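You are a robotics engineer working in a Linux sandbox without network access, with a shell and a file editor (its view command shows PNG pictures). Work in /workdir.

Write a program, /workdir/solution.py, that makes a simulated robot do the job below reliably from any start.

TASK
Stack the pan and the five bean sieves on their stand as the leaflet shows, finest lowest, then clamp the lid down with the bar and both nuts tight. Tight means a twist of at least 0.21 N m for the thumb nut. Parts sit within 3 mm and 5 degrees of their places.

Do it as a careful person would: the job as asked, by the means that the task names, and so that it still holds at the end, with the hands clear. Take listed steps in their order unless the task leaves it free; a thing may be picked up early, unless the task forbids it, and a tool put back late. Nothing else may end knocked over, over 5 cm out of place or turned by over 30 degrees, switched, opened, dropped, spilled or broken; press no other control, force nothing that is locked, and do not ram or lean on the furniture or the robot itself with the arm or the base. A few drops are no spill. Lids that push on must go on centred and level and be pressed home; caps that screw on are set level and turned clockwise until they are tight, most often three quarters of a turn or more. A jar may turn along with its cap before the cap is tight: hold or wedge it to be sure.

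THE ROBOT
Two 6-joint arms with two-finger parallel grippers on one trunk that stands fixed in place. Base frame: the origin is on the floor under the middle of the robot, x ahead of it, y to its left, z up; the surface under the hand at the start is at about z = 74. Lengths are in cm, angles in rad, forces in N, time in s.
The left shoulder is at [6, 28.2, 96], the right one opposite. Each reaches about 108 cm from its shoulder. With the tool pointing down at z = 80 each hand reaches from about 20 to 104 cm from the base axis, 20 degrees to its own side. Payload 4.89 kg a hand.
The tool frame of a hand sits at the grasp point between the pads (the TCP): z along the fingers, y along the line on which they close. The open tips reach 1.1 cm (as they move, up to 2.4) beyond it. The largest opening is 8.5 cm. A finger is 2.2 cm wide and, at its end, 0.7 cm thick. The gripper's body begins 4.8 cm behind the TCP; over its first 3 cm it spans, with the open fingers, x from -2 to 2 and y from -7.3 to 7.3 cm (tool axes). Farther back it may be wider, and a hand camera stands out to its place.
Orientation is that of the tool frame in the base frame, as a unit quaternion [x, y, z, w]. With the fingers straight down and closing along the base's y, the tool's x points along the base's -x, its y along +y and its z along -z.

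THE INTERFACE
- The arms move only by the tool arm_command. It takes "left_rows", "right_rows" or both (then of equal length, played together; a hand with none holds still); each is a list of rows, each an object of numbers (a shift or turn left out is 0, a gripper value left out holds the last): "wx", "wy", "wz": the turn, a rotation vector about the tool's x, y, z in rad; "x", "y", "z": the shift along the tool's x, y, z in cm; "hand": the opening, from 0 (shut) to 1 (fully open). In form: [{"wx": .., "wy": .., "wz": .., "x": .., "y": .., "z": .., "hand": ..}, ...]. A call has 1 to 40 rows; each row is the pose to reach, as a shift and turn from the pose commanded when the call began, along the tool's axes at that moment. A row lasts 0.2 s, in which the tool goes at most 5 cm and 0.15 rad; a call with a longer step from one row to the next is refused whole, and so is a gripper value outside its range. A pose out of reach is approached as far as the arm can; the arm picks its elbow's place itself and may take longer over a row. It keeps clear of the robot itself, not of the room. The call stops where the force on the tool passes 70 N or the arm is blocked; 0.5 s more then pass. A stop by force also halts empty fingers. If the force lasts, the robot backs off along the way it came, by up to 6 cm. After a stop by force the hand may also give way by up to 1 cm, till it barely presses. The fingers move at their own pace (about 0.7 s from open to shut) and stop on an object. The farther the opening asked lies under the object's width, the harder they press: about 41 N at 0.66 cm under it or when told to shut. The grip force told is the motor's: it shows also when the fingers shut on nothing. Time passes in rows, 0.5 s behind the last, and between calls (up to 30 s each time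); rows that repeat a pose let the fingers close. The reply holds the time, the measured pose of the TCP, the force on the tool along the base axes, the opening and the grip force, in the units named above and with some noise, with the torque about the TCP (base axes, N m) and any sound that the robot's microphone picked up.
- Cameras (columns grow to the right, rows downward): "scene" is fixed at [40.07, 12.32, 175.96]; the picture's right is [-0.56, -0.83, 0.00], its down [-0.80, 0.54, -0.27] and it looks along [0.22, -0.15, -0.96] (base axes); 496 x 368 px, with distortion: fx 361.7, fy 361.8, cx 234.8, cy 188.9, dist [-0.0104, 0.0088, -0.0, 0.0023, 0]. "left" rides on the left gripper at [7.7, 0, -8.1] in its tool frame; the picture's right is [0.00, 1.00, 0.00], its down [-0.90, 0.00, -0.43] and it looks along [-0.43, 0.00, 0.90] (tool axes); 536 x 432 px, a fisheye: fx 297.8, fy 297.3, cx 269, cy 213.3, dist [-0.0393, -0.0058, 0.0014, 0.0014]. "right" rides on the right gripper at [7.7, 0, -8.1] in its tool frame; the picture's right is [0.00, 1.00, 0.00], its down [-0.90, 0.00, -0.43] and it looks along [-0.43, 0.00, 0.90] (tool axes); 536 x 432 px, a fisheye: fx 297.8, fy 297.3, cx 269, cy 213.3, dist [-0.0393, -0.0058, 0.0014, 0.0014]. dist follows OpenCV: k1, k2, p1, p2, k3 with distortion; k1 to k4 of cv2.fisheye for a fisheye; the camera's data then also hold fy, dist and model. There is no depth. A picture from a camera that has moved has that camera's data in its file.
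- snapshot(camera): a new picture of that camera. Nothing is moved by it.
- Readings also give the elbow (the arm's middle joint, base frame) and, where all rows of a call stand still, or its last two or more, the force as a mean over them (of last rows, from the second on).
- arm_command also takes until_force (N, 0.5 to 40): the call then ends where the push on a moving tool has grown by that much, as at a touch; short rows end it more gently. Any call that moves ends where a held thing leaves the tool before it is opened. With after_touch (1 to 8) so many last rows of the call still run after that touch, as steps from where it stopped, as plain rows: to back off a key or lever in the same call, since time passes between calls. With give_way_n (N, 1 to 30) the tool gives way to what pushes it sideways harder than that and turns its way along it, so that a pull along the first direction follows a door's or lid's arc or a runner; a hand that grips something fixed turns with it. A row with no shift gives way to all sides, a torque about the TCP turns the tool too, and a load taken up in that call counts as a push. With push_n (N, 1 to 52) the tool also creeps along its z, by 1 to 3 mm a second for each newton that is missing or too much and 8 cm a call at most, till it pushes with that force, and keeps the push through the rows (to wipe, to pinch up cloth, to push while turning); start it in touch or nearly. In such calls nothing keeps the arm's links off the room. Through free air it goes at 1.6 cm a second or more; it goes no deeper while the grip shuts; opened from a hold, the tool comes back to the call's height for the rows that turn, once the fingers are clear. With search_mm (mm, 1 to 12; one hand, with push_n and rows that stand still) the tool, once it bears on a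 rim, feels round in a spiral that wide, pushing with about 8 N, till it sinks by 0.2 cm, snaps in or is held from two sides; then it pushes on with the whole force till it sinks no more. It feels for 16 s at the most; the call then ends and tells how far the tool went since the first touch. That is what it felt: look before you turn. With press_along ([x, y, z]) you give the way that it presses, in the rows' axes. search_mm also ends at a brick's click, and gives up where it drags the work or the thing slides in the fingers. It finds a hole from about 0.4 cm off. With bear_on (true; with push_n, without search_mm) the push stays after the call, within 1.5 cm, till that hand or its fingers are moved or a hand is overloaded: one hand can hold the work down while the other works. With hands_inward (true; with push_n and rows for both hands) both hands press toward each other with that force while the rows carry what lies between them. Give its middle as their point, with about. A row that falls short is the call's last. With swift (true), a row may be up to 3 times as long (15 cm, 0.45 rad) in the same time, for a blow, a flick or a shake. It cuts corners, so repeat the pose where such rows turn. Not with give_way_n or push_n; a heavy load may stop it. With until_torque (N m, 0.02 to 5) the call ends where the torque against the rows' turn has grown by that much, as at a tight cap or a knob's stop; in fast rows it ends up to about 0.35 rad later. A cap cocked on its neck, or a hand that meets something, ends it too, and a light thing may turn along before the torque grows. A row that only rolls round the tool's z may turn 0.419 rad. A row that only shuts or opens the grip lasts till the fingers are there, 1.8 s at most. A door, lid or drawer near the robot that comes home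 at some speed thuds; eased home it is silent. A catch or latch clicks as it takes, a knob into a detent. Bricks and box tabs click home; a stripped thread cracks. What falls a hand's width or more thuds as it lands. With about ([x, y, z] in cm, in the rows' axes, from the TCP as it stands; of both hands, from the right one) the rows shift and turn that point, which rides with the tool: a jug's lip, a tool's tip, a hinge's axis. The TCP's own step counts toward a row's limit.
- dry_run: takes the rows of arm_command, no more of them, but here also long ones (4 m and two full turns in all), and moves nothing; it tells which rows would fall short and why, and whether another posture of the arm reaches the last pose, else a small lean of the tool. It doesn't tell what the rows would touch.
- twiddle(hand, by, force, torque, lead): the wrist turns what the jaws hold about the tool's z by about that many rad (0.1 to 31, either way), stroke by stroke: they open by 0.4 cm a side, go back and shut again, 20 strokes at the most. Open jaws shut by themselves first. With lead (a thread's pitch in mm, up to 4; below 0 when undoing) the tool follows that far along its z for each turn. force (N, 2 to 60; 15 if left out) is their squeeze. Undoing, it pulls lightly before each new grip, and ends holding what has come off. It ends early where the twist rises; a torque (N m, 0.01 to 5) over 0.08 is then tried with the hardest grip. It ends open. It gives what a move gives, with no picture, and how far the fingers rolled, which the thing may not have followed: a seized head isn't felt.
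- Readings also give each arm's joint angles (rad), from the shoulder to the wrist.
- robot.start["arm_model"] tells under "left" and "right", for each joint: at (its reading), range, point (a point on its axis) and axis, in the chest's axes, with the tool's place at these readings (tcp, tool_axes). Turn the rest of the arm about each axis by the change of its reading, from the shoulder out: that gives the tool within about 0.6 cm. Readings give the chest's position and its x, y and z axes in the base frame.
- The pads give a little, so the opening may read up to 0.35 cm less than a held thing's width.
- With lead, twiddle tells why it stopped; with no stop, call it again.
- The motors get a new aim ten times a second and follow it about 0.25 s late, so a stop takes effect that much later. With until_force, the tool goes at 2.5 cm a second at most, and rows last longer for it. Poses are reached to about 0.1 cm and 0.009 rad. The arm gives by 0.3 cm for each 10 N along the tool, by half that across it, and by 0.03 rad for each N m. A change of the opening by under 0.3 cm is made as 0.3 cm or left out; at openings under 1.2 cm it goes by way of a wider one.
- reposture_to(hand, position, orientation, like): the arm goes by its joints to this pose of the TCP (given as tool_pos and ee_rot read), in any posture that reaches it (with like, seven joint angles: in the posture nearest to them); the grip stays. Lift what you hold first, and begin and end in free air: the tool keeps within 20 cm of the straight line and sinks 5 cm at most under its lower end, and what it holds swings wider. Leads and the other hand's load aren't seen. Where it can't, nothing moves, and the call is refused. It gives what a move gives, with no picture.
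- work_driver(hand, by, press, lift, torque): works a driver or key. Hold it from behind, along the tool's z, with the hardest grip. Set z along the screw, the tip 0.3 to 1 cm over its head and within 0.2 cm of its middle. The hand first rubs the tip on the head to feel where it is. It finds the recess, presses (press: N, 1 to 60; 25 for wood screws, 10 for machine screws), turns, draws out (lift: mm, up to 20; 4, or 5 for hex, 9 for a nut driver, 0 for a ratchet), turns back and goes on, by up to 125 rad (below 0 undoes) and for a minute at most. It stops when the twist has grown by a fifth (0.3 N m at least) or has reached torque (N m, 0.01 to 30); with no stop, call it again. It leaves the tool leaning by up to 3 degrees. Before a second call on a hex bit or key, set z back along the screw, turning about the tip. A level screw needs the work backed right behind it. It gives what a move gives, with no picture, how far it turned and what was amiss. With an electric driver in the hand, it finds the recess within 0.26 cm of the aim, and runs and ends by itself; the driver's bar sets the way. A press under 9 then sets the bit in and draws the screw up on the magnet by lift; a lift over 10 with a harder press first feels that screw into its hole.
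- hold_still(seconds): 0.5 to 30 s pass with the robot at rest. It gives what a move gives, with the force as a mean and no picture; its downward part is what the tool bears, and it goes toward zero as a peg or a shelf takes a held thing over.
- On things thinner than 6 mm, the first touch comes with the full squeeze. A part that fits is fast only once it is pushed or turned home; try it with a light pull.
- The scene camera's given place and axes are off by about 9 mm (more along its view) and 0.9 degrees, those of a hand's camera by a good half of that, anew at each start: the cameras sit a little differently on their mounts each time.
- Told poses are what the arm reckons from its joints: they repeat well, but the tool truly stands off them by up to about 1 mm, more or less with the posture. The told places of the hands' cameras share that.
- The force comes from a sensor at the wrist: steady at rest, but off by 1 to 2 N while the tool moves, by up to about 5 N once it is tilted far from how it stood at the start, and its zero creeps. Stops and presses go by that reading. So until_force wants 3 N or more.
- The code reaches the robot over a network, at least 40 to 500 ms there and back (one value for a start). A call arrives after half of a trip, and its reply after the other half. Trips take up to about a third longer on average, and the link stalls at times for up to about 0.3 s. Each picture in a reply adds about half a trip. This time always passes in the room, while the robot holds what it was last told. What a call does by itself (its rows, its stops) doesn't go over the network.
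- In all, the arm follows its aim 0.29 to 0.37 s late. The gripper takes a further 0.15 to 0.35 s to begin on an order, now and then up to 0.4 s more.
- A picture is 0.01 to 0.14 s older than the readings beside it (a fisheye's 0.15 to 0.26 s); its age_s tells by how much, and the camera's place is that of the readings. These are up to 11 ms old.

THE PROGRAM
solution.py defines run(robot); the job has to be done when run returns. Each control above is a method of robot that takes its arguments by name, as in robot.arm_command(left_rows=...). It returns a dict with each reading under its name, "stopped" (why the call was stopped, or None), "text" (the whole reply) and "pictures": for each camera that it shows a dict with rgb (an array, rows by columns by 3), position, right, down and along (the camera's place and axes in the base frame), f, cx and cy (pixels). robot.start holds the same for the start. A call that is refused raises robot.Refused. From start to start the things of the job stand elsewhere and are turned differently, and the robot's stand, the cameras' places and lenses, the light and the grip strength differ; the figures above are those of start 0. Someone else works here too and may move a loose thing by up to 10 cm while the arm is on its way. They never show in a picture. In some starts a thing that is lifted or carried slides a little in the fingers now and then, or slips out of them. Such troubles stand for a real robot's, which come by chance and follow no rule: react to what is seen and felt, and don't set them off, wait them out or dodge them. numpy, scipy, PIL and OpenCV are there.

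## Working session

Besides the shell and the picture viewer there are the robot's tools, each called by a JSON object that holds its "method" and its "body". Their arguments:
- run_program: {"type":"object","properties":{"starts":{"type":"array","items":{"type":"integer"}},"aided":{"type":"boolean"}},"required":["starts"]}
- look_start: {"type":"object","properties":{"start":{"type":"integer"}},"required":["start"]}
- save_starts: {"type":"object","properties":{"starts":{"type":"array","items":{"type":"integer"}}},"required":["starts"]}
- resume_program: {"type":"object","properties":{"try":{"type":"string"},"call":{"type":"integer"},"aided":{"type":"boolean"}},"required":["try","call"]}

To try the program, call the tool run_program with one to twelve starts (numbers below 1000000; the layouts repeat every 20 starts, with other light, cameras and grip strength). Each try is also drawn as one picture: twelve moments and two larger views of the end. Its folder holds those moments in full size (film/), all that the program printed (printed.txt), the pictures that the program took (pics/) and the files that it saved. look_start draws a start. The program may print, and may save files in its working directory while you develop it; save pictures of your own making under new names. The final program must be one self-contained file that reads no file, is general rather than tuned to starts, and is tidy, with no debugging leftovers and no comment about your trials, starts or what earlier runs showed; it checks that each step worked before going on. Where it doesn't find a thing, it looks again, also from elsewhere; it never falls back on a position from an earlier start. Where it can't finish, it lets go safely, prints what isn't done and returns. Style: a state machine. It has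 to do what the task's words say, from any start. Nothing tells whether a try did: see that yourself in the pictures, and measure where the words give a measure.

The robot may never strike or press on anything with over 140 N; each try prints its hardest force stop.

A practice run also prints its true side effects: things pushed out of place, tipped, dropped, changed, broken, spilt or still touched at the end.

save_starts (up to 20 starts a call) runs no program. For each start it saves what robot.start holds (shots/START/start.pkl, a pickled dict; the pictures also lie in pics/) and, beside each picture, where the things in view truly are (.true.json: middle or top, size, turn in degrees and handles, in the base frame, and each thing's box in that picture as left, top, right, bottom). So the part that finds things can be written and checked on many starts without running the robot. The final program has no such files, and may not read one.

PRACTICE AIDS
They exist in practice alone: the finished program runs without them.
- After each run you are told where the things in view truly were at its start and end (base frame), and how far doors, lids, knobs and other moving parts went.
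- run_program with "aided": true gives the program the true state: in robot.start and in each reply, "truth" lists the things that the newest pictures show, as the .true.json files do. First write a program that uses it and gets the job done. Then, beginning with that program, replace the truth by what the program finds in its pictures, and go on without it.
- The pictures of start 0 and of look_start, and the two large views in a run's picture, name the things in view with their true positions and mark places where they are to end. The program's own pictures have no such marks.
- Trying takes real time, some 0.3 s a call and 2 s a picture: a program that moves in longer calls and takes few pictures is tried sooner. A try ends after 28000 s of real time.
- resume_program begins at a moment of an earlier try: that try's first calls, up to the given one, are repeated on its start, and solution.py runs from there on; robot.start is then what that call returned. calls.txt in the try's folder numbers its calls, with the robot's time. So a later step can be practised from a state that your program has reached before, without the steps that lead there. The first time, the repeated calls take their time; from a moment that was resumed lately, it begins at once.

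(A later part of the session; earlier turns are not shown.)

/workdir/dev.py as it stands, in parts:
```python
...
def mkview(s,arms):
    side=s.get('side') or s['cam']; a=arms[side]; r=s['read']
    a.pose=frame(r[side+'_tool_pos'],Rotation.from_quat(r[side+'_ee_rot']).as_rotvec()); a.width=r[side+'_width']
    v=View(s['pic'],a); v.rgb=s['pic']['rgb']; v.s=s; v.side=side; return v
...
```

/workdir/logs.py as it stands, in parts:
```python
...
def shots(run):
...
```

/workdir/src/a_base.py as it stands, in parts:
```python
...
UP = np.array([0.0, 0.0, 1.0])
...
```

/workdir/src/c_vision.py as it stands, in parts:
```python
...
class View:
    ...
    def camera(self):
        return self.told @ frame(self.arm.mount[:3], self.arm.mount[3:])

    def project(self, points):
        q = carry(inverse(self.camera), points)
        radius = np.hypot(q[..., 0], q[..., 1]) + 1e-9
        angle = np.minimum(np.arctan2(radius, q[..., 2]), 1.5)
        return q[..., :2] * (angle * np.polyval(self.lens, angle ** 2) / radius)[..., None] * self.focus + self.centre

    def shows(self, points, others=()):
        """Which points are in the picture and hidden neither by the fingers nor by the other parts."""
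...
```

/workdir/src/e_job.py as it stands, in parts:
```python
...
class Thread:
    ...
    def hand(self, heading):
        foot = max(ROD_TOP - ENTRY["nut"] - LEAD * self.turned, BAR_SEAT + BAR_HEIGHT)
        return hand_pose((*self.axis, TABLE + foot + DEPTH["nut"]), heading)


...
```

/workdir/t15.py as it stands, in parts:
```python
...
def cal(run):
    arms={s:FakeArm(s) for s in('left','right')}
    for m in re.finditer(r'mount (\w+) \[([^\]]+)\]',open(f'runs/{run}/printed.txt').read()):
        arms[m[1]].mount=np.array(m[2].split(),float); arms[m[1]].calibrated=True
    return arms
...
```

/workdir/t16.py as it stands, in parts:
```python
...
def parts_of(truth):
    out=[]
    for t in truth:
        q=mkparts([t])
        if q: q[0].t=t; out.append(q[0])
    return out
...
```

```bash
cd /workdir && sed -n 330,740p src/e_job.py
```

```text
        self.arm = arm

    def overlook_stand(self):
        """A view of the whole stand from above."""
        arm = self.arm
        spot = self.stand.pose[:3, 3] + 5 * unit(self.stand.pose[:3, 1] * np.sign(-self.stand.pose[0, 1]))
        self.travel(arm.within_reach(hand_pose((*spot[:2], TRAVEL + 2), 0.95 * np.pi)), opening=Arm.OPEN)
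        view = self.look()
        if not self.watch_stand(view):
            before = self.stand.pose
            self.search(self.stand)
            self.put_stand(facing(self.stand.pose, before))
            raise Trouble("the stand has moved")
        return view

    def gripping(self):
        girth = GIRTH[self.part.kind]
        return girth - 0.3 < self.arm.width < girth + 0.5

    def check_hold(self):
        """Look at the held part, note where it lies in the fingers, and return the view."""
        view = self.look()
        hold = in_hand(view, self.part, self.hold) if self.gripping() else None
        if hold is None:
            raise Trouble("it is not in the hand as it should be")
        self.hold, self.part.pose = hold, view.hand @ hold
        return view

    def let_go(self):
        if self.hold is not None:
            self.part.pose = self.arm.pose @ self.hold
        self.arm.grip(OPENING[self.part.kind])
        self.hold = None

    # ------------------------------------------------------------ states: finding and taking

    def survey(self):
        """Look over the bench with both hands, and let each measure its camera round the stand."""
        views = []
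        for x, y, z in ((54, 26, 114), (70, 30, 108)):
            routes = [arm.route(hand_pose((x, -arm.sign * y, z), np.pi)) for arm in self.arms]
            if go_together(self.arms, routes, Arm.OPEN):
                raise Trouble("the arms stopped on their way to look round")
            views += [arm.look() for arm in self.arms]
        if not self.find(self.stand, views):
            self.search(self.stand)
        for arm in self.arms:
            self.use(arm)
            spot = self.stand.pose[:2, 3] + 7 * unit(arm.base[:2] - self.stand.pose[:2, 3])
            ahead = np.pi + arm.posture(hand_pose((*spot, TRAVEL), np.pi))[0]
            for turn, back, z in ((-1.7, 0, 104), (-0.6, 5, 112), (0.6, 0, 104), (1.7, 2, 108)):
                self.travel(arm.within_reach(hand_pose((spot[0] - back, spot[1], z), ahead + turn)))
                views.insert(0, arm.look())
            self.measure_camera([view for view in views if view.arm is arm])
        for part in sorted(self.order, key=lambda part: part.name == "pan"):
            if part.pose is None:
                self.find(part, views)
        if all(part.pose is not None for part in self.nuts):
            self.pair_nuts()
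        self.wall = min(self.wall, *(part.pose[1, 3] - 20 for part in self.others()))
        return self.approach

    def pair_nuts(self):
        """The nut nearer to the stand goes first, and on the rod that is farther from the other nut."""
        first, second = self.nuts
        first.pose, second.pose = sorted((first.pose, second.pose), key=lambda pose: apart(pose, self.stand.pose))
        if apart(self.seat(first), second.pose) < apart(self.seat(second), second.pose):
            self.seats[first], self.seats[second] = self.seats[second], self.seats[first]

    def measure_camera(self, views):
        arm, marks = self.arm, []
        for part in (self.stand, *self.layers[1:-1], self.bar):
            if self.find(part, views) if part.pose is None else any(self.find_near(part, view, 3) for view in views):
                marks.append(part)
        if self.stand in marks:
            for part, pose in zip(marks, calibrate(arm, views, marks, self.others)):
                part.pose = pose
            arm.calibrated = (agreement(views[:4], self.stand, self.stand.pose, self.others(self.stand)) or 0) > 0.6
        print('      mount', arm.side, arm.mount.round(4), [part.name for part in marks], fmt(self.stand.pose))  # dbg
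        if not arm.calibrated:
            arm.mount, self.stand.pose = np.zeros(6), None
            raise Trouble(f"the {arm.side} camera could not be measured")

    def approach(self):
        """Go over the next part until it is seen to lie where the grasp was planned."""
        part = self.part = next(part for part in self.order if part not in self.placed)
        if self.attempts[part] >= ATTEMPTS:
            return self.give_up
        if part.pose is None:
            self.search(part)
        for _ in range(5):
            planned = part.pose
            cost, arm, grasp, self.release, self.errand = self.choose(part)
            if np.isinf(cost):
                raise Trouble("no hand can get at it")
            self.use(arm)
            self.travel(arm.within_reach(raised(backed(grasp, 3), 6)), opening=OPENING[part.kind])
            view = self.look()
            if not (self.on_stack(part, planned) and self.find_on_stack(part, view) or self.find_near(part, view)):
                self.search(part)
                continue
            part.pose = facing(part.pose, planned, part.round)
            self.grasp = part.pose @ inverse(planned) @ grasp
            print('      grasp', arm.side, fmt(self.grasp), 'cost %.1f' % cost, 'moved %.2f' % apart(self.grasp, grasp), 'gap %.2f' % self.clearance(arm, self.grasp, part, part.pose), self.errand.__name__, self.release is not None and fmt(self.release))  # dbg
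            if (apart(self.grasp, grasp) < 1.2 and np.abs(self.grasp - grasp)[:3, :3].max() < 0.15
                    and self.clearance(arm, self.grasp, part, part.pose) > 0.1):
                return self.take
        raise Trouble("it does not stay where it is seen")

    def take(self):
        """Go down and grip the part."""
        arm, near = self.arm, backed(self.grasp, 3)
        self.move(raised(near, 3), near, speed=2.5)
        if arm.touch(self.grasp, speed=0.5):
            (self.blocks[arm] if "blocked" in arm.stopped else self.bumps).append(self.grasp)
            raise Trouble("the arm met something on the way down")
        arm.grip(0)
        print('      grip', arm.width, arm.force, fmt(arm.pose))  # dbg
        if not self.gripping():
            raise Trouble("the fingers did not close on it")
        return self.errand

    def lift(self):
        """See how the part lies in the fingers, and take it up."""
        arm, part = self.arm, self.part
        hold = inverse(arm.pose) @ part.pose
        hold[:2, 3] = (inverse(self.grasp) @ part.pose)[:2, 3]
        self.hold = in_hand(self.look(), part, hold)
        if self.hold is None:
            raise Trouble("it is not between the fingers as it should be")
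        if part.kind != "nut" and part.pose[2, 3] < TABLE + 0.1:
            self.vacated.append(part.pose)
        self.move(raised(self.grasp, 2), speed=1.0)
        return self.sight

    def drag_clear(self):
        """Drag the gripped part over the table to where there is room to take it."""
        shift = (self.release - self.grasp)[:3, 3] * (1, 1, 0)
        if self.arm.touch(shifted(self.grasp, shift), force=12, speed=0.5):
            raise Trouble("it caught on something while it was dragged")
        self.part.pose = shifted(self.part.pose, shift)
        self.let_go()
        self.attempts[self.part] += 1
        return self.approach

    def turn_over(self):
        """Lay the gripped nut down on a free place, turned toward standing on its foot."""
        self.part.pose = self.release @ inverse(self.grasp) @ self.part.pose
        self.move(raised(self.grasp, 2), speed=1.0)
        self.travel(raised(self.release, 2), speed=3.5)
        self.arm.touch(raised(self.release, -1), speed=0.25)
        print('      laid', fmt(self.arm.pose), fmt(self.release), self.arm.width, self.arm.force)  # dbg
        self.let_go()
        self.move(backed(self.arm.pose, 3), speed=1.0)
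        self.attempts[self.part] += 1
        return self.locate

    # ------------------------------------------------------------ states: stacking

    def sight(self):
        """Bring the camera over the place where the part goes, and measure that place."""
        arm, part = self.arm, self.part
        for _ in range(3):
            self.goal = self.seat(part)
            self.release = self.delivery()
            inward = np.sign(self.release[:3, 1] @ (arm.base - self.release[:3, 3]))
            beside = {"lid": (-7.5, 0, 0), "bar": (-5, 11 * inward, 0)}.get(part.kind, (-3, 0, 0))
            spot = self.release @ frame(beside)
            self.travel(arm.within_reach(raised(spot, TRAVEL - spot[2, 3])), speed=3.5)
            view, before = self.check_hold(), self.stand.pose
            if self.watch_stand(view) and apart(before, self.stand.pose) < 1.5:
                self.goal = self.measure_seat(view)
                return self.lower
        raise Trouble("the stand is not where it was")

    def measure_seat(self, view):
        """Where the part has to go, by the rod that it goes over or the part that it will rest on."""
        part, seat = self.part, self.seat(self.part)
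        if part.kind == "nut":
            mark, expected, others = rod_tip(), raised(seat, ENTRY["nut"]), [part]
        elif self.placed:
            mark = self.placed[-1]
            expected, others = mark.pose, self.unstacked()
        else:
            return seat
        pose = fit([view], mark, expected, others, 0.3)
        off = pose[:3, 3] - expected[:3, 3]
        print('      mark', mark.name, fmt(pose), agreement([view], mark, pose, others), 'off', off.round(2))  # dbg
        if (agreement([view], mark, pose, others) or 0) < 0.55:
            return seat
        if part.kind == "bar":
            return shifted(seat, off / 2)
        return shifted(seat, off - unit(off) * min(0.04 * (part.kind != "nut"), np.linalg.norm(off)))

    def shortfall(self):
        """How far the held part is above its goal."""
        return (self.arm.pose @ self.hold - self.goal)[2, 3]

    def lower(self):
        """Lower the part on to its seat and feel that it gets all the way down; if not, try a little aside."""
        arm, part = self.arm, self.part
        entry = ENTRY[part.kind]
        play = min(0.4, 0.6 * entry)
        self.aim()
        self.move(*arm.route(raised(self.release, entry + 3.5), arm.position[2]), speed=3.5)
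        for aside in (np.zeros(3), np.zeros(3), *(0.2 * direction(np.array([0, 2, 4, 1, 3, 5]) * np.pi / 3))):
            self.check_hold()
            self.aim()
            target = shifted(self.release, aside)
            self.move(raised(target, entry + 2), raised(target, entry + 0.6), speed=1.2)
            touched = arm.touch(raised(target, -0.7), speed=0.25)
            print('      touched', touched, 'short %.2f' % self.shortfall(), (arm.pose - target)[:2, 3].round(2), arm.force)  # dbg
            if not self.gripping():
                raise Trouble("it slipped from the fingers")
            if not touched:
                raise Trouble("there is nothing under it")
            if self.shortfall() > play:
                self.check_hold()
            if self.shortfall() <= play:
                return {"bar": self.bed_in, "nut": self.mount_nut}.get(part.kind, self.inspect)
            self.move(raised(arm.pose, 1.5), speed=1.0)
        raise Trouble("it does not go down on to its seat")

    def bed_in(self):
        """Stir the bar under a light push, so that it does not hang on the rods just short of the lid."""
        stir = [row(frame(shift)) for shift in 0.15 * direction(np.arange(16) * np.pi / 4)]
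        self.arm.send([*stir, row(), row()], push_n=5)
        print('      bedded short %.2f' % self.shortfall(), self.arm.force)  # dbg
        return self.inspect

    def inspect(self):
        """Let go, and see from above that the part has stayed on its seat."""
        self.let_go()
        self.rise()
        view = self.look()
        self.watch_stand(view)
        if not self.seated(view, self.part, self.seat(self.part)):
            raise Trouble("it does not sit right")
        return self.accept

    def accept(self):
        self.placed.append(self.part)
        self.put_stand(self.stand.pose)
        return self.approach

    # ------------------------------------------------------------ states: the nuts

    def mount_nut(self):
        """The nut stands on the tip of its rod: give it its first turn, unless it lies askew in the fingers."""
        arm, hold = self.arm, self.hold
        self.threads[self.part] = Thread(arm, carry(arm.pose, hold[:3, 3] * (1, 0, 1))[:2])
        self.hold = None
        self.accept()
        if np.linalg.norm(heading_and_lean(arm.pose)[1]) < 0.04:
            self.catch(hold[0, 3])
        else:
            self.leave_nut()
        return self.start_thread

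    def catch(self, pivot=0.0):
        """Turn the gripped nut under a light push, then pull to feel whether the thread holds it."""
        arm, thread = self.arm, self.threads[self.part]
        angle = min(2.6, Arm.ROLL - arm.roll)
        arm.spin(angle, 0, step=0.14, pivot=pivot, push_n=6)
        low = arm.position[2]
        print('      pushed', angle, arm.position, arm.force, arm.twist)  # dbg
        arm.send([row(frame(-lift * UP)) for lift in (0.2, 0.4, 0.55, 0.55, 0.55)])
        print('      pull', arm.position[2] - low, arm.force, arm.width)  # dbg
        if self.gripping() and arm.position[2] - low < 0.15:
            thread.caught, thread.turned = True, angle
        arm.send([row(frame(0.4 * UP))] * 2)

    def wind_back(self):
        """Bring the open hand round the nut, with the wrist at the start of its range; returns the pose to grip in."""
        thread = self.threads[self.part]
        self.use(thread.arm)
        arm = self.arm
        pose = thread.hand(np.pi + arm.posture(thread.hand(0))[0] + Arm.ROLL - 0.05)
        if np.linalg.norm(arm.position - pose[:3, 3]) < 1:
            arm.spin(0.05 - Arm.ROLL - arm.roll, OPENING["nut"])
        else:
            self.travel(raised(pose, 3), opening=OPENING["nut"])
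            arm.touch(pose, speed=0.5)
        if arm.stopped:
            raise Trouble("the fingers met something beside it")
        return pose

    def check_nut(self):
        """The fingers have to be on the nut; if it has left its rod, it is a loose part again."""
        if not self.gripping():
            self.placed.remove(self.part)
            del self.threads[self.part]
            raise Trouble("it is not on its rod")

    def start_thread(self):
        """Take the nut afresh and turn it until its thread has caught."""
        for _ in range(5):
            if self.threads[self.part].caught:
                return self.run_down
            start = self.wind_back()
            self.arm.spin(0, 0, start=start)
            self.check_nut()
            self.catch()
        raise Trouble("its thread does not catch")

    def leave_nut(self):
        self.let_go()
        self.rise()

    def run_down(self):
        """Spin the nut on, stroke by stroke, to just over the bar, so that the bar stays level."""
        thread = self.threads[self.part]
        while thread.turned < FREE_RUN - 0.5:
            start = self.wind_back()
            arm, unloaded = self.arm, self.arm.force
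            angle = min(2 * Arm.ROLL - 0.1, FREE_RUN - thread.turned)
            if arm.spin(angle, GIRTH["nut"] - 0.4, LEAD * angle, start=start):
                raise Trouble(f"the {arm.side} arm stopped: {arm.stopped}")
            self.check_nut()
            thread.turned += angle
            thread.axis = thread.axis + np.clip(0.025 * (arm.force - unloaded)[:2], -0.15, 0.15)
            print('      stroke %.2f %.2f' % (angle, thread.turned), thread.axis.round(2), unloaded, arm.force, arm.twist, arm.width)  # dbg
        if len(self.threads) == len(self.nuts):
            return self.tighten
        self.leave_nut()
        return self.approach

    def twist_nut(self):
        """Turn the nut slowly with the hardest grip; returns whether it twice stood the twist aimed at.

        Where the fingers slip over its ribs before that, the next stroke aims lower.
        """
        stood = 0
        for aim in np.linspace(TWIST_AIM, TWIST_LEAST, 4):
            start = self.wind_back()
            arm, zero = self.arm, self.arm.twist
            arm.spin(0, 0, start=start)
            self.check_nut()
            while arm.roll < Arm.ROLL - 0.3:
                angle, rise = min(1.4, Arm.ROLL - arm.roll), max(0.05, aim - (arm.twist - zero))
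                if arm.spin(angle, 0, step=0.04, until_torque=rise):
                    if "torque" not in arm.stopped:
                        raise Trouble(f"the {arm.side} arm stopped: {arm.stopped}")
                    stood += 1
                print('      twist aim %.2f rise %.2f roll %.2f twist %.2f zero %.2f' % (aim, rise, arm.roll, arm.twist - zero, zero), stood, arm.force, arm.width)  # dbg
                if stood == 2:
                    return True
        return False

    def tighten(self):
        """Tighten the nuts in turn, try the one done first again, and see that each lies on the bar."""
        for self.part in (self.nuts[1], *self.nuts):
            thread = self.threads[self.part]
            thread.tight = self.twist_nut()
            if not thread.tight:
                raise Trouble("it does not come tight")
            self.leave_nut()
            seat = self.seat(self.part)
            thread.seen_home = self.seated(self.look(), self.part, raised(seat, TABLE + BAR_SEAT + BAR_HEIGHT - seat[2, 3]))
        return self.finish

    def finish(self):
        for arm in self.arms:
            self.park(arm)

    # ------------------------------------------------------------ states: after a mishap

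    def recover(self):
        """Get the hand clear, and go on from what is known of the part."""
        self.arm.rest()
        if not all(arm.calibrated for arm in self.arms):
            return self.survey
        if self.hold is not None and self.gripping():
            return self.sight if self.attempts[self.part] % 2 else self.set_down
        self.let_go()
        self.rise()
        return self.start_thread if self.part in self.threads else self.locate

    def put_back(self):
        """Put the held part down where it was taken."""
        self.travel(raised(self.grasp, 4), speed=3.5)
        self.arm.touch(raised(self.grasp, -0.5), speed=0.4)

    def set_down(self):
        self.put_back()
        self.let_go()
        self.rise()
        return self.locate

    def locate(self):
        """Find the part again, on the stack or on the table."""
        part = self.part
        if part.pose is not None and apart(part.pose, self.stand.pose) < 14 and part.kind != "nut":
            view = self.overlook_stand()
            if self.seated(view, part, self.seat(part)):
                return self.accept
            if self.find_on_stack(part, view):
                return self.approach
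        self.search(part)
        return self.approach

    def give_up(self):
        if self.hold is not None and self.gripping():
            self.put_back()
        self.let_go()
        return self.finish


def run(robot):
    Job(robot).run()
```

```bash
cd /workdir && cat src/z_dev.py src/t_drop.py src/t_turn.py src/t_resume.py; cat t15.py t16.py logs.py dev.py; ls runs
```

```text
# ---- development logging
import pickle as _pickle, time as _time, sys as _sys, io as _io
class _Logged:
    def __init__(s, robot):
        s._r = robot; s.start = robot.start; s.Refused = robot.Refused; s.n = 0; s.past = []
        if 'RESUME' in globals():
            with open('/workdir/runs/%s/log.pkl' % RESUME[0], 'rb') as f:
                s.past = [_pickle.load(f) for _ in range(RESUME[1] + 1)]
            s.start = s.past[0][2]; s.out = _sys.stdout; _sys.stdout = _io.StringIO()
        s.clock = s.start.get('clock')
        s.f = open('log.pkl', 'wb'); _pickle.dump(('start', {}, s.start), s.f); s.f.flush()
    def __getattr__(s, name):
        def call(**k):
            s.n += 1
            if s.n < len(s.past):
                was, _, r = s.past[s.n]
                if s.n == len(s.past) - 1 or was != name: _sys.stdout = s.out
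                assert was == name, (s.n, was, name)
            else: r = getattr(s._r, name)(**k)
            s.clock = r.get('clock', s.clock)
            _pickle.dump((name, k, r), s.f); s.f.flush()
            if r.get('stopped'): print('   [%d t=%s %s]' % (s.n, s.clock, r['stopped'][:90]))
            return r
        return call
_run = run
def run(robot):
    global _R
    _R = _Logged(robot); t = _time.time()
    try: _run(_R)
    finally: print('robot time', _R.clock, 'calls', _R.n, 'real', round(_time.time() - t), 'wall', _time.strftime('%H:%M:%S'), 'cpu', round(_time.process_time(), 1))

# test only: let parts go on their way, to see how they land and whether they are found again
import random as _random
def _tell(job):
    t = job.arm.robot.snapshot(camera='scene')['truth']; t = t['things'] if isinstance(t, dict) else t
    name = {'pan': 'catch pan', 'lid': 'sieve lid', 'bar': 'clamp bar'}.get(job.part.name, 'thumb nut' if job.part.kind == 'nut' else job.part.name + ' sieve')
    print('TRUTH', [(x['centre'], x['tilt']) for x in t if name in x['name']])
_sight0, _survey0 = Job.sight, Job.survey
def _sight(self):
    arm = self.arm
    if not self.todo.get(self.part):
        return _sight0(self)
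    k = self.todo[self.part].pop(); self.attempts[self.part] = 0
    self.goal = self.seat(self.part); release = self.delivery()
    trace = arm.trace(arm.route(arm.within_reach(raised(release, TRAVEL - release[2, 3]))), 3.5)
    k = min(k, len(trace) - 5)
    rows = arm.rows(trace)[:k + 3]
    for r in rows[k - 2:]: r['hand'] = (GIRTH[self.part.kind] + 0.9) / 8.5
    print('DROP', self.part.name, 'from', fmt(self.part.pose), 'row', k, 'at', trace[k][:3].round(1), 'stand', fmt(self.stand.pose))
    arm.send(rows); arm.rest(1.5); self.let_go(); self.rise()
    if self.part.kind == 'nut': self.park(arm)
    _tell(self)
    raise Trouble('dropped')
def _survey(self):
    nxt = _survey0(self)
    _random.seed(int(self.stand.pose[0, 3] * 70))
    R = _random.randint
    self.todo = {p: [R(8, 14)] for p in [self.layers[0], self.layers[-1], *_random.sample(self.layers[1:-1], 2)]}
    self.todo[self.bar] = [R(5, 12)]
    for p in self.nuts: self.todo[p] = [R(4, 12), R(4, 12)]
    return nxt
def _run_down(self):
    self.leave_nut()
    return self.finish if len(self.threads) == 2 else self.approach
Job.sight, Job.survey, Job.run_down = _sight, _survey, _run_down

# test only: begin with the stack finished, topple a nut, and let the program right it
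import re as _re, pickle as _pk
FROM = '017_start52'
ATTEMPTS = 12
def _tell(job, what='thumb nut'):
    t = job.arm.robot.snapshot(camera='scene')['truth']; t = t['things'] if isinstance(t, dict) else t
    print('TRUTH', [(x['centre'], x['tilt']) for x in t if what in x['name']])
_init, _choose, _locate = Job.__init__, Job.choose, Job.locate
def _init2(self, robot):
    now = robot.start; robot.start = {**_pk.load(open('/workdir/runs/%s/log.pkl' % FROM, 'rb'))[2], **now}
    _init(self, robot); r = robot.hold_still(seconds=0.5)
    for a in self.arms: a.note(r)
def _survey(self):
    txt = open('/workdir/runs/%s/printed.txt' % FROM).read().split('== accept bar')[0]
    for m in _re.finditer(r'mount (\w+) \[([^\]]+)\]', txt):
        a = self.arms[m[1] == 'right']; a.mount = np.array(m[2].split(), float); a.calibrated = True
    P = lambda m: upright(float(m[0]), float(m[1]), 74, np.radians(float(m[2])))
    pat = r' \(([-\d.]+) ([-\d.]+) 74.00 t 0.0 0.0 y ([-\d.]+)\)'
    self.placed = [*self.layers, self.bar]; self.put_stand(P(_re.findall('  stand' + pat, txt)[-1]))
    for p in self.nuts: p.pose = P(_re.findall('find ' + p.name + r' [\d.]+' + pat, txt)[-1])
    self.vacated = [P(_re.findall('find ' + p.name + r' [\d.]+' + pat, txt)[-1]) for p in self.placed]
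    self.pair_nuts(); self.wrong = {self.nuts[0]: 2, self.nuts[1]: 1}
    return self.approach
def _choose2(self, part):
    if self.wrong[part] > 0:
        true = part.pose; part.pose = true @ frame(2 * UP, (0, np.pi, 0)); c = self.plan_turn(part); part.pose = true
        return (*c, self.turn_over)
    return _choose(self, part)
def _locate2(self):
    self.wrong[self.part] -= 1; self.rise(); _tell(self)
    return _locate(self)
def _sight(self):
    print('RECOVERED'); self.put_back(); self.let_go(); self.rise(); _tell(self)
    if self.part is self.nuts[1]: return None
    self.order.remove(self.part); self.order.append(self.part)
    return self.approach
Job.__init__, Job.survey, Job.choose, Job.locate, Job.sight = _init2, _survey, _choose2, _locate2, _sight
RESUME = ('013_start28', 200)
from dev import *
import re
def cal(run):
    arms={s:FakeArm(s) for s in('left','right')}
    for m in re.finditer(r'mount (\w+) \[([^\]]+)\]',open(f'runs/{run}/printed.txt').read()):
        arms[m[1]].mount=np.array(m[2].split(),float); arms[m[1]].calibrated=True
    return arms
if __name__=='__main__':
  tiles=[];seen={}
  for run in ('016_start0','016_start3','016_start10','016_start4'):
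    arms=cal(run)
    for s in shots(run):
        if s['side']=='scene': continue
        v=mkview(s,arms)
        for t in s['truth']:
            if 'nut' in t['name']:
                c=np.array(t['centre']); d=np.linalg.norm(c-v.camera[:3,3])
                if not v.shows(c[None])[0] or c[2]>80: continue
                key=(run,t['tilt'],round(c[0]),round(c[1]),c[2]) if (t['tilt'] or c[2]>75) else (run,0)
                seen.setdefault(key,[]).append((d,s['call'],v,c))
  for key,l in seen.items():
    l.sort(key=lambda e:e[0]); 
    for d,call,v,c in [l[0],l[len(l)//3]]:
        u=v.project(c[None])[0]; r=3.5*298/d
        M=np.array([[r/80,0,u[0]-r],[0,r/80,u[1]-r]])
        im=cv2.warpAffine(v.rgb[...,::-1],M,(160,160),flags=cv2.INTER_CUBIC|cv2.WARP_INVERSE_MAP)
        cv2.putText(im,'%s c%d t%d d%.0f z%.1f'%(key[0][9:],call,key[1],d,c[2]),(2,12),0,0.38,(0,0,255),1); tiles.append(im)
  while len(tiles)%8: tiles.append(tiles[0]*0)
  cv2.imwrite('v/nuts.png',np.vstack([np.hstack(tiles[i:i+8]) for i in range(0,len(tiles),8)]))
  print(shots('016_start0')[-1]['truth'][0])
from t15 import *
import sys,io,contextlib
def parts_of(truth):
    out=[]
    for t in truth:
        q=mkparts([t])
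        if q: q[0].t=t; out.append(q[0])
    return out
if __name__=='__main__':
  done={}
  for run in ('016_start0','016_start3','016_start10','016_start4'):
    arms=cal(run)
    for s in shots(run):
        if s['side']=='scene' or s['call']<40: continue
        v=mkview(s,arms); P=parts_of(s['truth'])
        for p in P:
            t=p.t; c=np.array(t['centre'])
            if (p.kind=='nut')!=(sys.argv[1]=='nut') or p.kind=='stand' or c[2]>81 or v.hand[2,3]<84: continue
            if t['tilt']<5 and not (p.kind=='nut' and c[2]>75): continue
            O=[q for q in P if q is not p and q.t['tilt']<5 and q.t['centre'][2]<90]
            if not v.shows(c[None]+UP,O)[0]: continue
            key=(run,p.name,t['tilt'],round(c[0])); done[key]=done.get(key,0)+1
            if done[key]>5: continue
            t0=time.time(); buf=io.StringIO(); area=((c[0]-12,c[0]+12),(c[1]-12,c[1]+12))
            with contextlib.redirect_stdout(buf): f=(toppled if p.kind=='nut' else propped)(v,p,area,O)
            lv=sightings(v,p,area,O)
            txt='%s c%d %s tilt %d d%.0f level %s '%(run[9:],s['call'],p.name,t['tilt'],np.linalg.norm(c-v.camera[:3,3]),['%.2f'%e[0] for e in lv])
            for ce,pose in f: txt+=' | %.2f err %s tilt %.0f'%(ce,(carry(pose,UP*{'ring':1.8,'nut':.8,'bar':.6,'lid':1.65}[p.kind])-c).round(1),np.degrees(tilt_of(pose)))
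            print(txt,'%.1fs'%(time.time()-t0))
            if not f or p.kind=='nut': print(buf.getvalue().split('\n')[0])
import pickle,numpy as np
def read(run):
    out=[]
    with open(f'/workdir/runs/{run}/log.pkl','rb') as f:
        while True:
            try: out.append(pickle.load(f))
            except EOFError: return out
def shots(run):
    "list of dict(side,pic,read,truth,call)"
    last={}; out=[]
    for i,(n,k,r) in enumerate(read(run)):
        if 'left_tool_pos' in r or 'right_tool_pos' in r: last={**last,**{a:b for a,b in r.items() if a not in('pictures','truth')}}
        if n=='snapshot':
            t=r.get('truth'); t=t['things'] if isinstance(t,dict) else t
            out.append(dict(side=k['camera'],pic=r['pictures'][k['camera']],read=last,truth=t,call=i))
    return out
import numpy as np,cv2,time
np.set_printoptions(suppress=True,linewidth=220,precision=3)
from logs import *; from mont import mont
import glob,os
for _f in sorted(glob.glob('/workdir/src/[a-h]_*.py')): exec(compile(open(_f).read(),_f,'exec'))
class FakeArm:
    def __init__(s,side): s.side=side; s.mount=np.zeros(6); s.calibrated=False
def mkview(s,arms):
    side=s.get('side') or s['cam']; a=arms[side]; r=s['read']
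    a.pose=frame(r[side+'_tool_pos'],Rotation.from_quat(r[side+'_ee_rot']).as_rotvec()); a.width=r[side+'_width']
    v=View(s['pic'],a); v.rgb=s['pic']['rgb']; v.s=s; v.side=side; return v
def mkparts(truth):
    out=[]
    for t in truth:
        n=t['name']; p=None
        if 'stand' in n and 'sieve' in n: p=stand()
        elif 'pan' in n: p=pan()
        elif 'lid' in n: p=lid()
        elif 'sieve' in n and n.split()[0] in SIEVES: p=sieve(n.split()[0],SIEVES[n.split()[0]])
        elif 'clamp bar' in n: p=bar()
        elif 'thumb nut' in n: p=nut('nut')
        if p: p.pose=upright(*t['centre'][:2],t['foot_top_z'][0],np.radians(t['yaw'])); p.true=p.pose.copy(); out.append(p)
    return out
def alltruth(S):
    T={}
    for s in S:
        for t in s['truth'] or []: T.setdefault((t['name'],round(t['centre'][0]),round(t['centre'][1])),t)
    return list(T.values())
def overlay(v,items,sc=2,others=None,crop=None):
    im=cv2.resize(v.rgb[...,::-1].copy(),None,fx=sc,fy=sc,interpolation=cv2.INTER_CUBIC)
    for part,pose in items:
        l=Outline(v,part,pose,[p for p in (others or []) if p is not part])
        if not l.count: continue
        o,f=l.offsets(2.5)
        for u,g in zip(l.pixels,(f>.03)&(abs(o)<1)):
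            cv2.circle(im,tuple(np.round(((u+.5)*sc-.5)*16).astype(int)),14,(0,255,0) if g else (255,0,255),-1,cv2.LINE_AA,4)
    if crop: im=im[crop[1]*sc:crop[3]*sc,crop[0]*sc:crop[2]*sc]
    return im
RUNS=['007_start%d'%i for i in(1,2,3,7,10,12,15,16)]

def old(run,idx,arms): return [mkview(pickle.load(open('/workdir/runs/%s/snap_%03d.pkl'%(run,i),'rb')),arms) for i in idx]
002_start12
003_start0
004_start0
005_start0
006_start0
007_start1
007_start10
007_start12
007_start15
007_start16
007_start2
007_start3
007_start7
008_start0
008_start2
008_start3
008_start5
009_start0
010_start0
011_start11
012_start21
012_start27
012_start29
012_start38
013_start22
013_start23
013_start24
013_start25
013_start26
013_start28
013_start30
013_start33
014_start28
015_start28
016_start0
016_start10
016_start3
016_start4
017_start40
017_start47
017_start49
017_start51
017_start52
017_start54
017_start55
017_start56
018_start52
019_start1001
019_start1002
019_start1005
019_start1008
019_start1012
019_start1014
019_start1017
019_start1019
```

```bash
cd /workdir && cat > t17.py <<'EOF'
from t16 import *
import pickle
RUNS19=['019_start%d'%i for i in (1001,1002,1005,1008,1012,1014,1017,1019)]+['018_start52','016_start0','016_start3','016_start10','016_start4']
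def groups():
    seen={}
    for run in RUNS19:
        arms=cal(run if not run.startswith('018') else '017_start52')
        for s in shots(run):
            if s['side']=='scene' or not s['truth']: continue
            if s['call']<25 and not run.startswith('018'): continue
            v=mkview(s,arms); P=parts_of(s['truth'])
            for p in P:
                t=p.t
                if p.kind!='nut': continue
                c=np.array(t['centre']); d=np.linalg.norm(c-v.camera[:3,3])
                O=[q for q in P if q is not p and q.t['tilt']<5 and q.t['centre'][2]<95 and np.linalg.norm(np.array(q.t['centre'])-v.hand[:3,3])>7]
                if c[2]>78 or not v.shows(c[None]+0.8*UP,O)[0]: continue
                key=(run,t['tilt'],round(c[0],1),round(c[1],1),c[2])
                seen.setdefault(key,[]).append((d,s['call'],v,c,O,t))
    return seen
if __name__=='__main__':
    seen=groups(); tiles=[]
    for key,l in seen.items():
        print(key,[(e[1],e[2].side[0],round(e[0])) for e in l if e[0]<45][-8:])
        if key[1]<5 and key[4]<75.5: continue
        l=sorted(l,key=lambda e:e[0])
        for d,call,v,c,O,t in l[:2]:
            u=v.project(c[None])[0]; r=3*298/d
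            M=np.array([[r/80,0,u[0]-r],[0,r/80,u[1]-r]])
            im=cv2.warpAffine(v.rgb[...,::-1],M,(160,160),flags=cv2.INTER_CUBIC|cv2.WARP_INVERSE_MAP)
            cv2.putText(im,'%s c%d t%d d%.0f z%.1f'%(key[0][9:],call,key[1],d,c[2]),(2,12),0,0.36,(0,0,255),1); tiles.append(im)
    while len(tiles)%10: tiles.append(tiles[0]*0)
    cv2.imwrite('v/nuts.png',np.vstack([np.hstack(tiles[i:i+10]) for i in range(0,len(tiles),10)]))
EOF
python3 t17.py | awk 'length($0)>60' | cut -c1-200 | grep -v ", 0, .*74.8" 
```

```text
('019_start1001', 180, np.float64(40.2), np.float64(-23.3), np.float64(74.8)) [(322, 'r', 45), (325, 'r', 21), (329, 'r', 19)]
('019_start1001', 90, np.float64(51.1), np.float64(-25.5), np.float64(75.5)) [(342, 'r', 42), (345, 'r', 20), (348, 'r', 19)]
('019_start1001', 1, np.float64(86.2), np.float64(-31.6), np.float64(74.8)) [(430, 'r', 13)]
('019_start1001', 180, np.float64(82.8), np.float64(-47.1), np.float64(74.8)) [(444, 'r', 19)]
('019_start1001', 90, np.float64(50.6), np.float64(-25.2), np.float64(75.5)) [(457, 'r', 42), (460, 'r', 19)]
('019_start1001', 1, np.float64(50.5), np.float64(-25.6), np.float64(74.8)) [(481, 'r', 13)]
('019_start1002', 1, np.float64(59.1), np.float64(-21.9), np.float64(74.8)) [(319, 'r', 13)]
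('019_start1002', 1, np.float64(63.0), np.float64(-30.1), np.float64(74.8)) [(338, 'r', 13)]
('019_start1002', 180, np.float64(73.6), np.float64(-48.4), np.float64(74.8)) [(352, 'r', 19)]
('019_start1002', 90, np.float64(44.6), np.float64(-16.6), np.float64(75.5)) [(364, 'r', 42), (367, 'r', 44), (373, 'r', 45), (381, 'r', 21)]
('019_start1002', 1, np.float64(43.2), np.float64(-17.0), np.float64(74.8)) [(401, 'r', 13)]
('019_start1002', 1, np.float64(52.2), np.float64(-29.5), np.float64(74.8)) [(443, 'r', 13)]
('019_start1005', 1, np.float64(62.2), np.float64(-27.2), np.float64(74.8)) [(346, 'r', 11)]
('019_start1005', 0, np.float64(63.5), np.float64(-16.2), np.float64(76.8)) [(357, 'r', 39), (360, 'r', 19)]
('019_start1005', 1, np.float64(58.2), np.float64(-19.2), np.float64(74.8)) [(373, 'r', 11)]
('019_start1005', 1, np.float64(54.9), np.float64(-32.7), np.float64(74.8)) [(395, 'r', 11)]
('019_start1005', 180, np.float64(54.4), np.float64(-37.3), np.float64(74.8)) [(407, 'r', 41), (410, 'r', 19), (414, 'r', 20), (418, 'r', 19), (422, 'r', 20)]
('019_start1005', 90, np.float64(79.9), np.float64(-28.6), np.float64(75.5)) [(434, 'r', 41), (438, 'r', 17), (442, 'r', 19), (445, 'r', 17), (448, 'r', 19), (451, 'r', 17), (457, 'r', 41), (460, 'r',
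('019_start1005', 1, np.float64(78.8), np.float64(-28.5), np.float64(74.8)) [(479, 'r', 11)]
('019_start1008', 1, np.float64(64.9), np.float64(-41.2), np.float64(74.8)) [(332, 'r', 13)]
('019_start1008', 180, np.float64(69.5), np.float64(-46.6), np.float64(74.8)) [(347, 'r', 20), (350, 'r', 20)]
('019_start1008', 90, np.float64(44.6), np.float64(-4.6), np.float64(75.5)) [(362, 'r', 42), (366, 'l', 20)]
('019_start1008', 1, np.float64(59.7), np.float64(1.9), np.float64(74.8)) [(386, 'l', 12)]
('019_start1008', 1, np.float64(38.7), np.float64(-42.4), np.float64(74.8)) [(429, 'r', 13)]
('019_start1012', 5, np.float64(63.8), np.float64(-30.1), np.float64(74.9)) [(65, 'r', 12)]
('019_start1012', 180, np.float64(53.5), np.float64(-5.1), np.float64(74.8)) [(344, 'r', 43), (348, 'l', 21), (352, 'l', 22)]
('019_start1012', 90, np.float64(69.7), np.float64(-14.8), np.float64(75.5)) [(365, 'r', 42), (369, 'r', 19), (372, 'r', 19)]
('019_start1012', 1, np.float64(69.5), np.float64(-13.6), np.float64(74.8)) [(412, 'r', 13), (427, 'r', 13)]
('019_start1012', 1, np.float64(69.4), np.float64(-13.5), np.float64(74.8)) [(443, 'r', 13)]
('019_start1012', 1, np.float64(63.7), np.float64(-30.1), np.float64(74.8)) [(466, 'r', 13)]
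('019_start1012', 180, np.float64(71.1), np.float64(-41.7), np.float64(74.8)) [(480, 'r', 19)]
('019_start1012', 90, np.float64(69.2), np.float64(-14.1), np.float64(75.4)) [(508, 'r', 42), (512, 'l', 21)]
('019_start1014', 1, np.float64(57.2), np.float64(0.7), np.float64(74.8)) [(326, 'l', 13)]
('019_start1014', 180, np.float64(63.9), np.float64(1.2), np.float64(74.8)) [(338, 'r', 45), (342, 'l', 22), (346, 'l', 21), (351, 'l', 13)]
('019_start1014', 180, np.float64(64.0), np.float64(1.0), np.float64(74.8)) [(485, 'l', 21), (491, 'l', 43), (494, 'l', 21), (498, 'l', 21), (502, 'l', 21), (506, 'l', 22), (510, 'l', 21), (515, 'l', 
('019_start1019', 1, np.float64(52.8), np.float64(-19.4), np.float64(74.8)) [(305, 'r', 11)]
('019_start1019', 180, np.float64(56.2), np.float64(-25.7), np.float64(74.8)) [(317, 'r', 43), (320, 'r', 19), (324, 'r', 20), (328, 'r', 19), (331, 'r', 20)]
('019_start1019', 90, np.float64(73.2), np.float64(-26.4), np.float64(75.5)) [(423, 'r', 17), (426, 'r', 20), (432, 'r', 40), (435, 'r', 19), (438, 'r', 17), (441, 'r', 20), (444, 'r', 17), (447, 'r',
('018_start52', 90, np.float64(69.2), np.float64(-14.9), np.float64(75.5)) [(20, 'r', 42), (24, 'l', 19), (29, 'r', 19)]
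('018_start52', 180, np.float64(69.0), np.float64(-14.4), np.float64(74.8)) [(44, 'r', 43), (47, 'r', 21), (51, 'l', 19)]
('018_start52', 90, np.float64(68.8), np.float64(-14.7), np.float64(75.5)) [(66, 'r', 42), (69, 'r', 21)]
('018_start52', 1, np.float64(69.0), np.float64(-14.4), np.float64(74.8)) [(92, 'r', 13)]
('018_start52', 90, np.float64(67.8), np.float64(2.9), np.float64(75.4)) [(116, 'l', 42), (120, 'r', 21), (123, 'r', 21)]
('016_start0', 1, np.float64(41.5), np.float64(-21.7), np.float64(74.8)) [(44, 'r', 12)]
('016_start0', 26, np.float64(54.9), np.float64(-9.8), np.float64(75.0)) [(60, 'r', 42), (63, 'r', 19)]
('016_start0', 180, np.float64(44.5), np.float64(-1.8), np.float64(74.8)) [(87, 'r', 43), (90, 'r', 20), (95, 'r', 12)]
('016_start0', 180, np.float64(44.5), np.float64(-1.7), np.float64(74.8)) [(103, 'r', 20), (108, 'r', 13), (119, 'l', 41), (236, 'r', 42), (239, 'r', 28), (290, 'l', 43), (434, 'r', 24), (453, 'r', 42
('016_start0', 1, np.float64(53.3), np.float64(0.8), np.float64(74.8)) [(108, 'r', 12)]
('016_start0', 90, np.float64(67.2), np.float64(-1.6), np.float64(77.5)) [(293, 'l', 28), (322, 'l', 41), (341, 'l', 39), (344, 'l', 45), (354, 'r', 43), (373, 'l', 41), (383, 'r', 41), (392, 'r', 45)
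('016_start0', 90, np.float64(68.3), np.float64(-2.5), np.float64(77.5)) [(450, 'r', 38), (453, 'r', 41), (456, 'r', 43), (476, 'r', 41), (485, 'r', 45), (504, 'l', 42)]
('016_start3', 1, np.float64(59.3), np.float64(-21.5), np.float64(74.8)) [(63, 'r', 13)]
('016_start3', 180, np.float64(50.0), np.float64(-13.9), np.float64(74.8)) [(74, 'r', 42), (77, 'r', 21)]
('016_start3', 180, np.float64(50.0), np.float64(-14.0), np.float64(74.8)) [(278, 'r', 40), (286, 'r', 44), (312, 'r', 45), (379, 'l', 40), (395, 'r', 44), (430, 'r', 45), (461, 'r', 44), (487, 'r', 4
('016_start3', 1, np.float64(64.7), np.float64(-28.7), np.float64(74.8)) [(95, 'r', 13)]
('016_start3', 1, np.float64(54.8), np.float64(-20.3), np.float64(74.8)) [(123, 'r', 13)]
('016_start3', 39, np.float64(58.8), np.float64(-10.8), np.float64(77.1)) [(134, 'r', 41), (137, 'r', 42), (157, 'r', 42), (166, 'r', 43), (198, 'r', 40), (203, 'r', 41)]
('016_start3', 0, np.float64(59.1), np.float64(-11.8), np.float64(76.8)) [(379, 'l', 39), (382, 'l', 43), (395, 'r', 42), (424, 'r', 42), (433, 'r', 43), (461, 'r', 42), (481, 'r', 42), (490, 'r', 43)
('016_start10', 1, np.float64(43.3), np.float64(-13.5), np.float64(74.8)) [(63, 'r', 12)]
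('016_start10', 90, np.float64(51.0), np.float64(-47.8), np.float64(75.5)) [(212, 'r', 45), (248, 'r', 26), (270, 'r', 28), (395, 'r', 22), (400, 'r', 16), (420, 'r', 45), (449, 'r', 45), (452, 'r', 4
('016_start10', 1, np.float64(43.7), np.float64(-5.8), np.float64(74.8)) [(184, 'r', 12)]
('016_start10', 0, np.float64(54.2), np.float64(-4.5), np.float64(76.8)) [(326, 'r', 39), (329, 'r', 20), (378, 'l', 42), (411, 'r', 38), (414, 'r', 41), (417, 'r', 42), (437, 'r', 41), (446, 'r', 45)
('016_start4', 1, np.float64(60.3), np.float64(-20.6), np.float64(74.8)) [(45, 'r', 12)]
('016_start4', 1, np.float64(64.4), np.float64(-37.6), np.float64(74.8)) [(64, 'r', 12)]
('016_start4', 1, np.float64(63.1), np.float64(-21.9), np.float64(74.8)) [(83, 'r', 12)]
('016_start4', 1, np.float64(53.9), np.float64(-31.0), np.float64(74.8)) [(96, 'r', 12)]
('016_start4', 1, np.float64(50.0), np.float64(-37.4), np.float64(74.8)) [(115, 'r', 12)]
```

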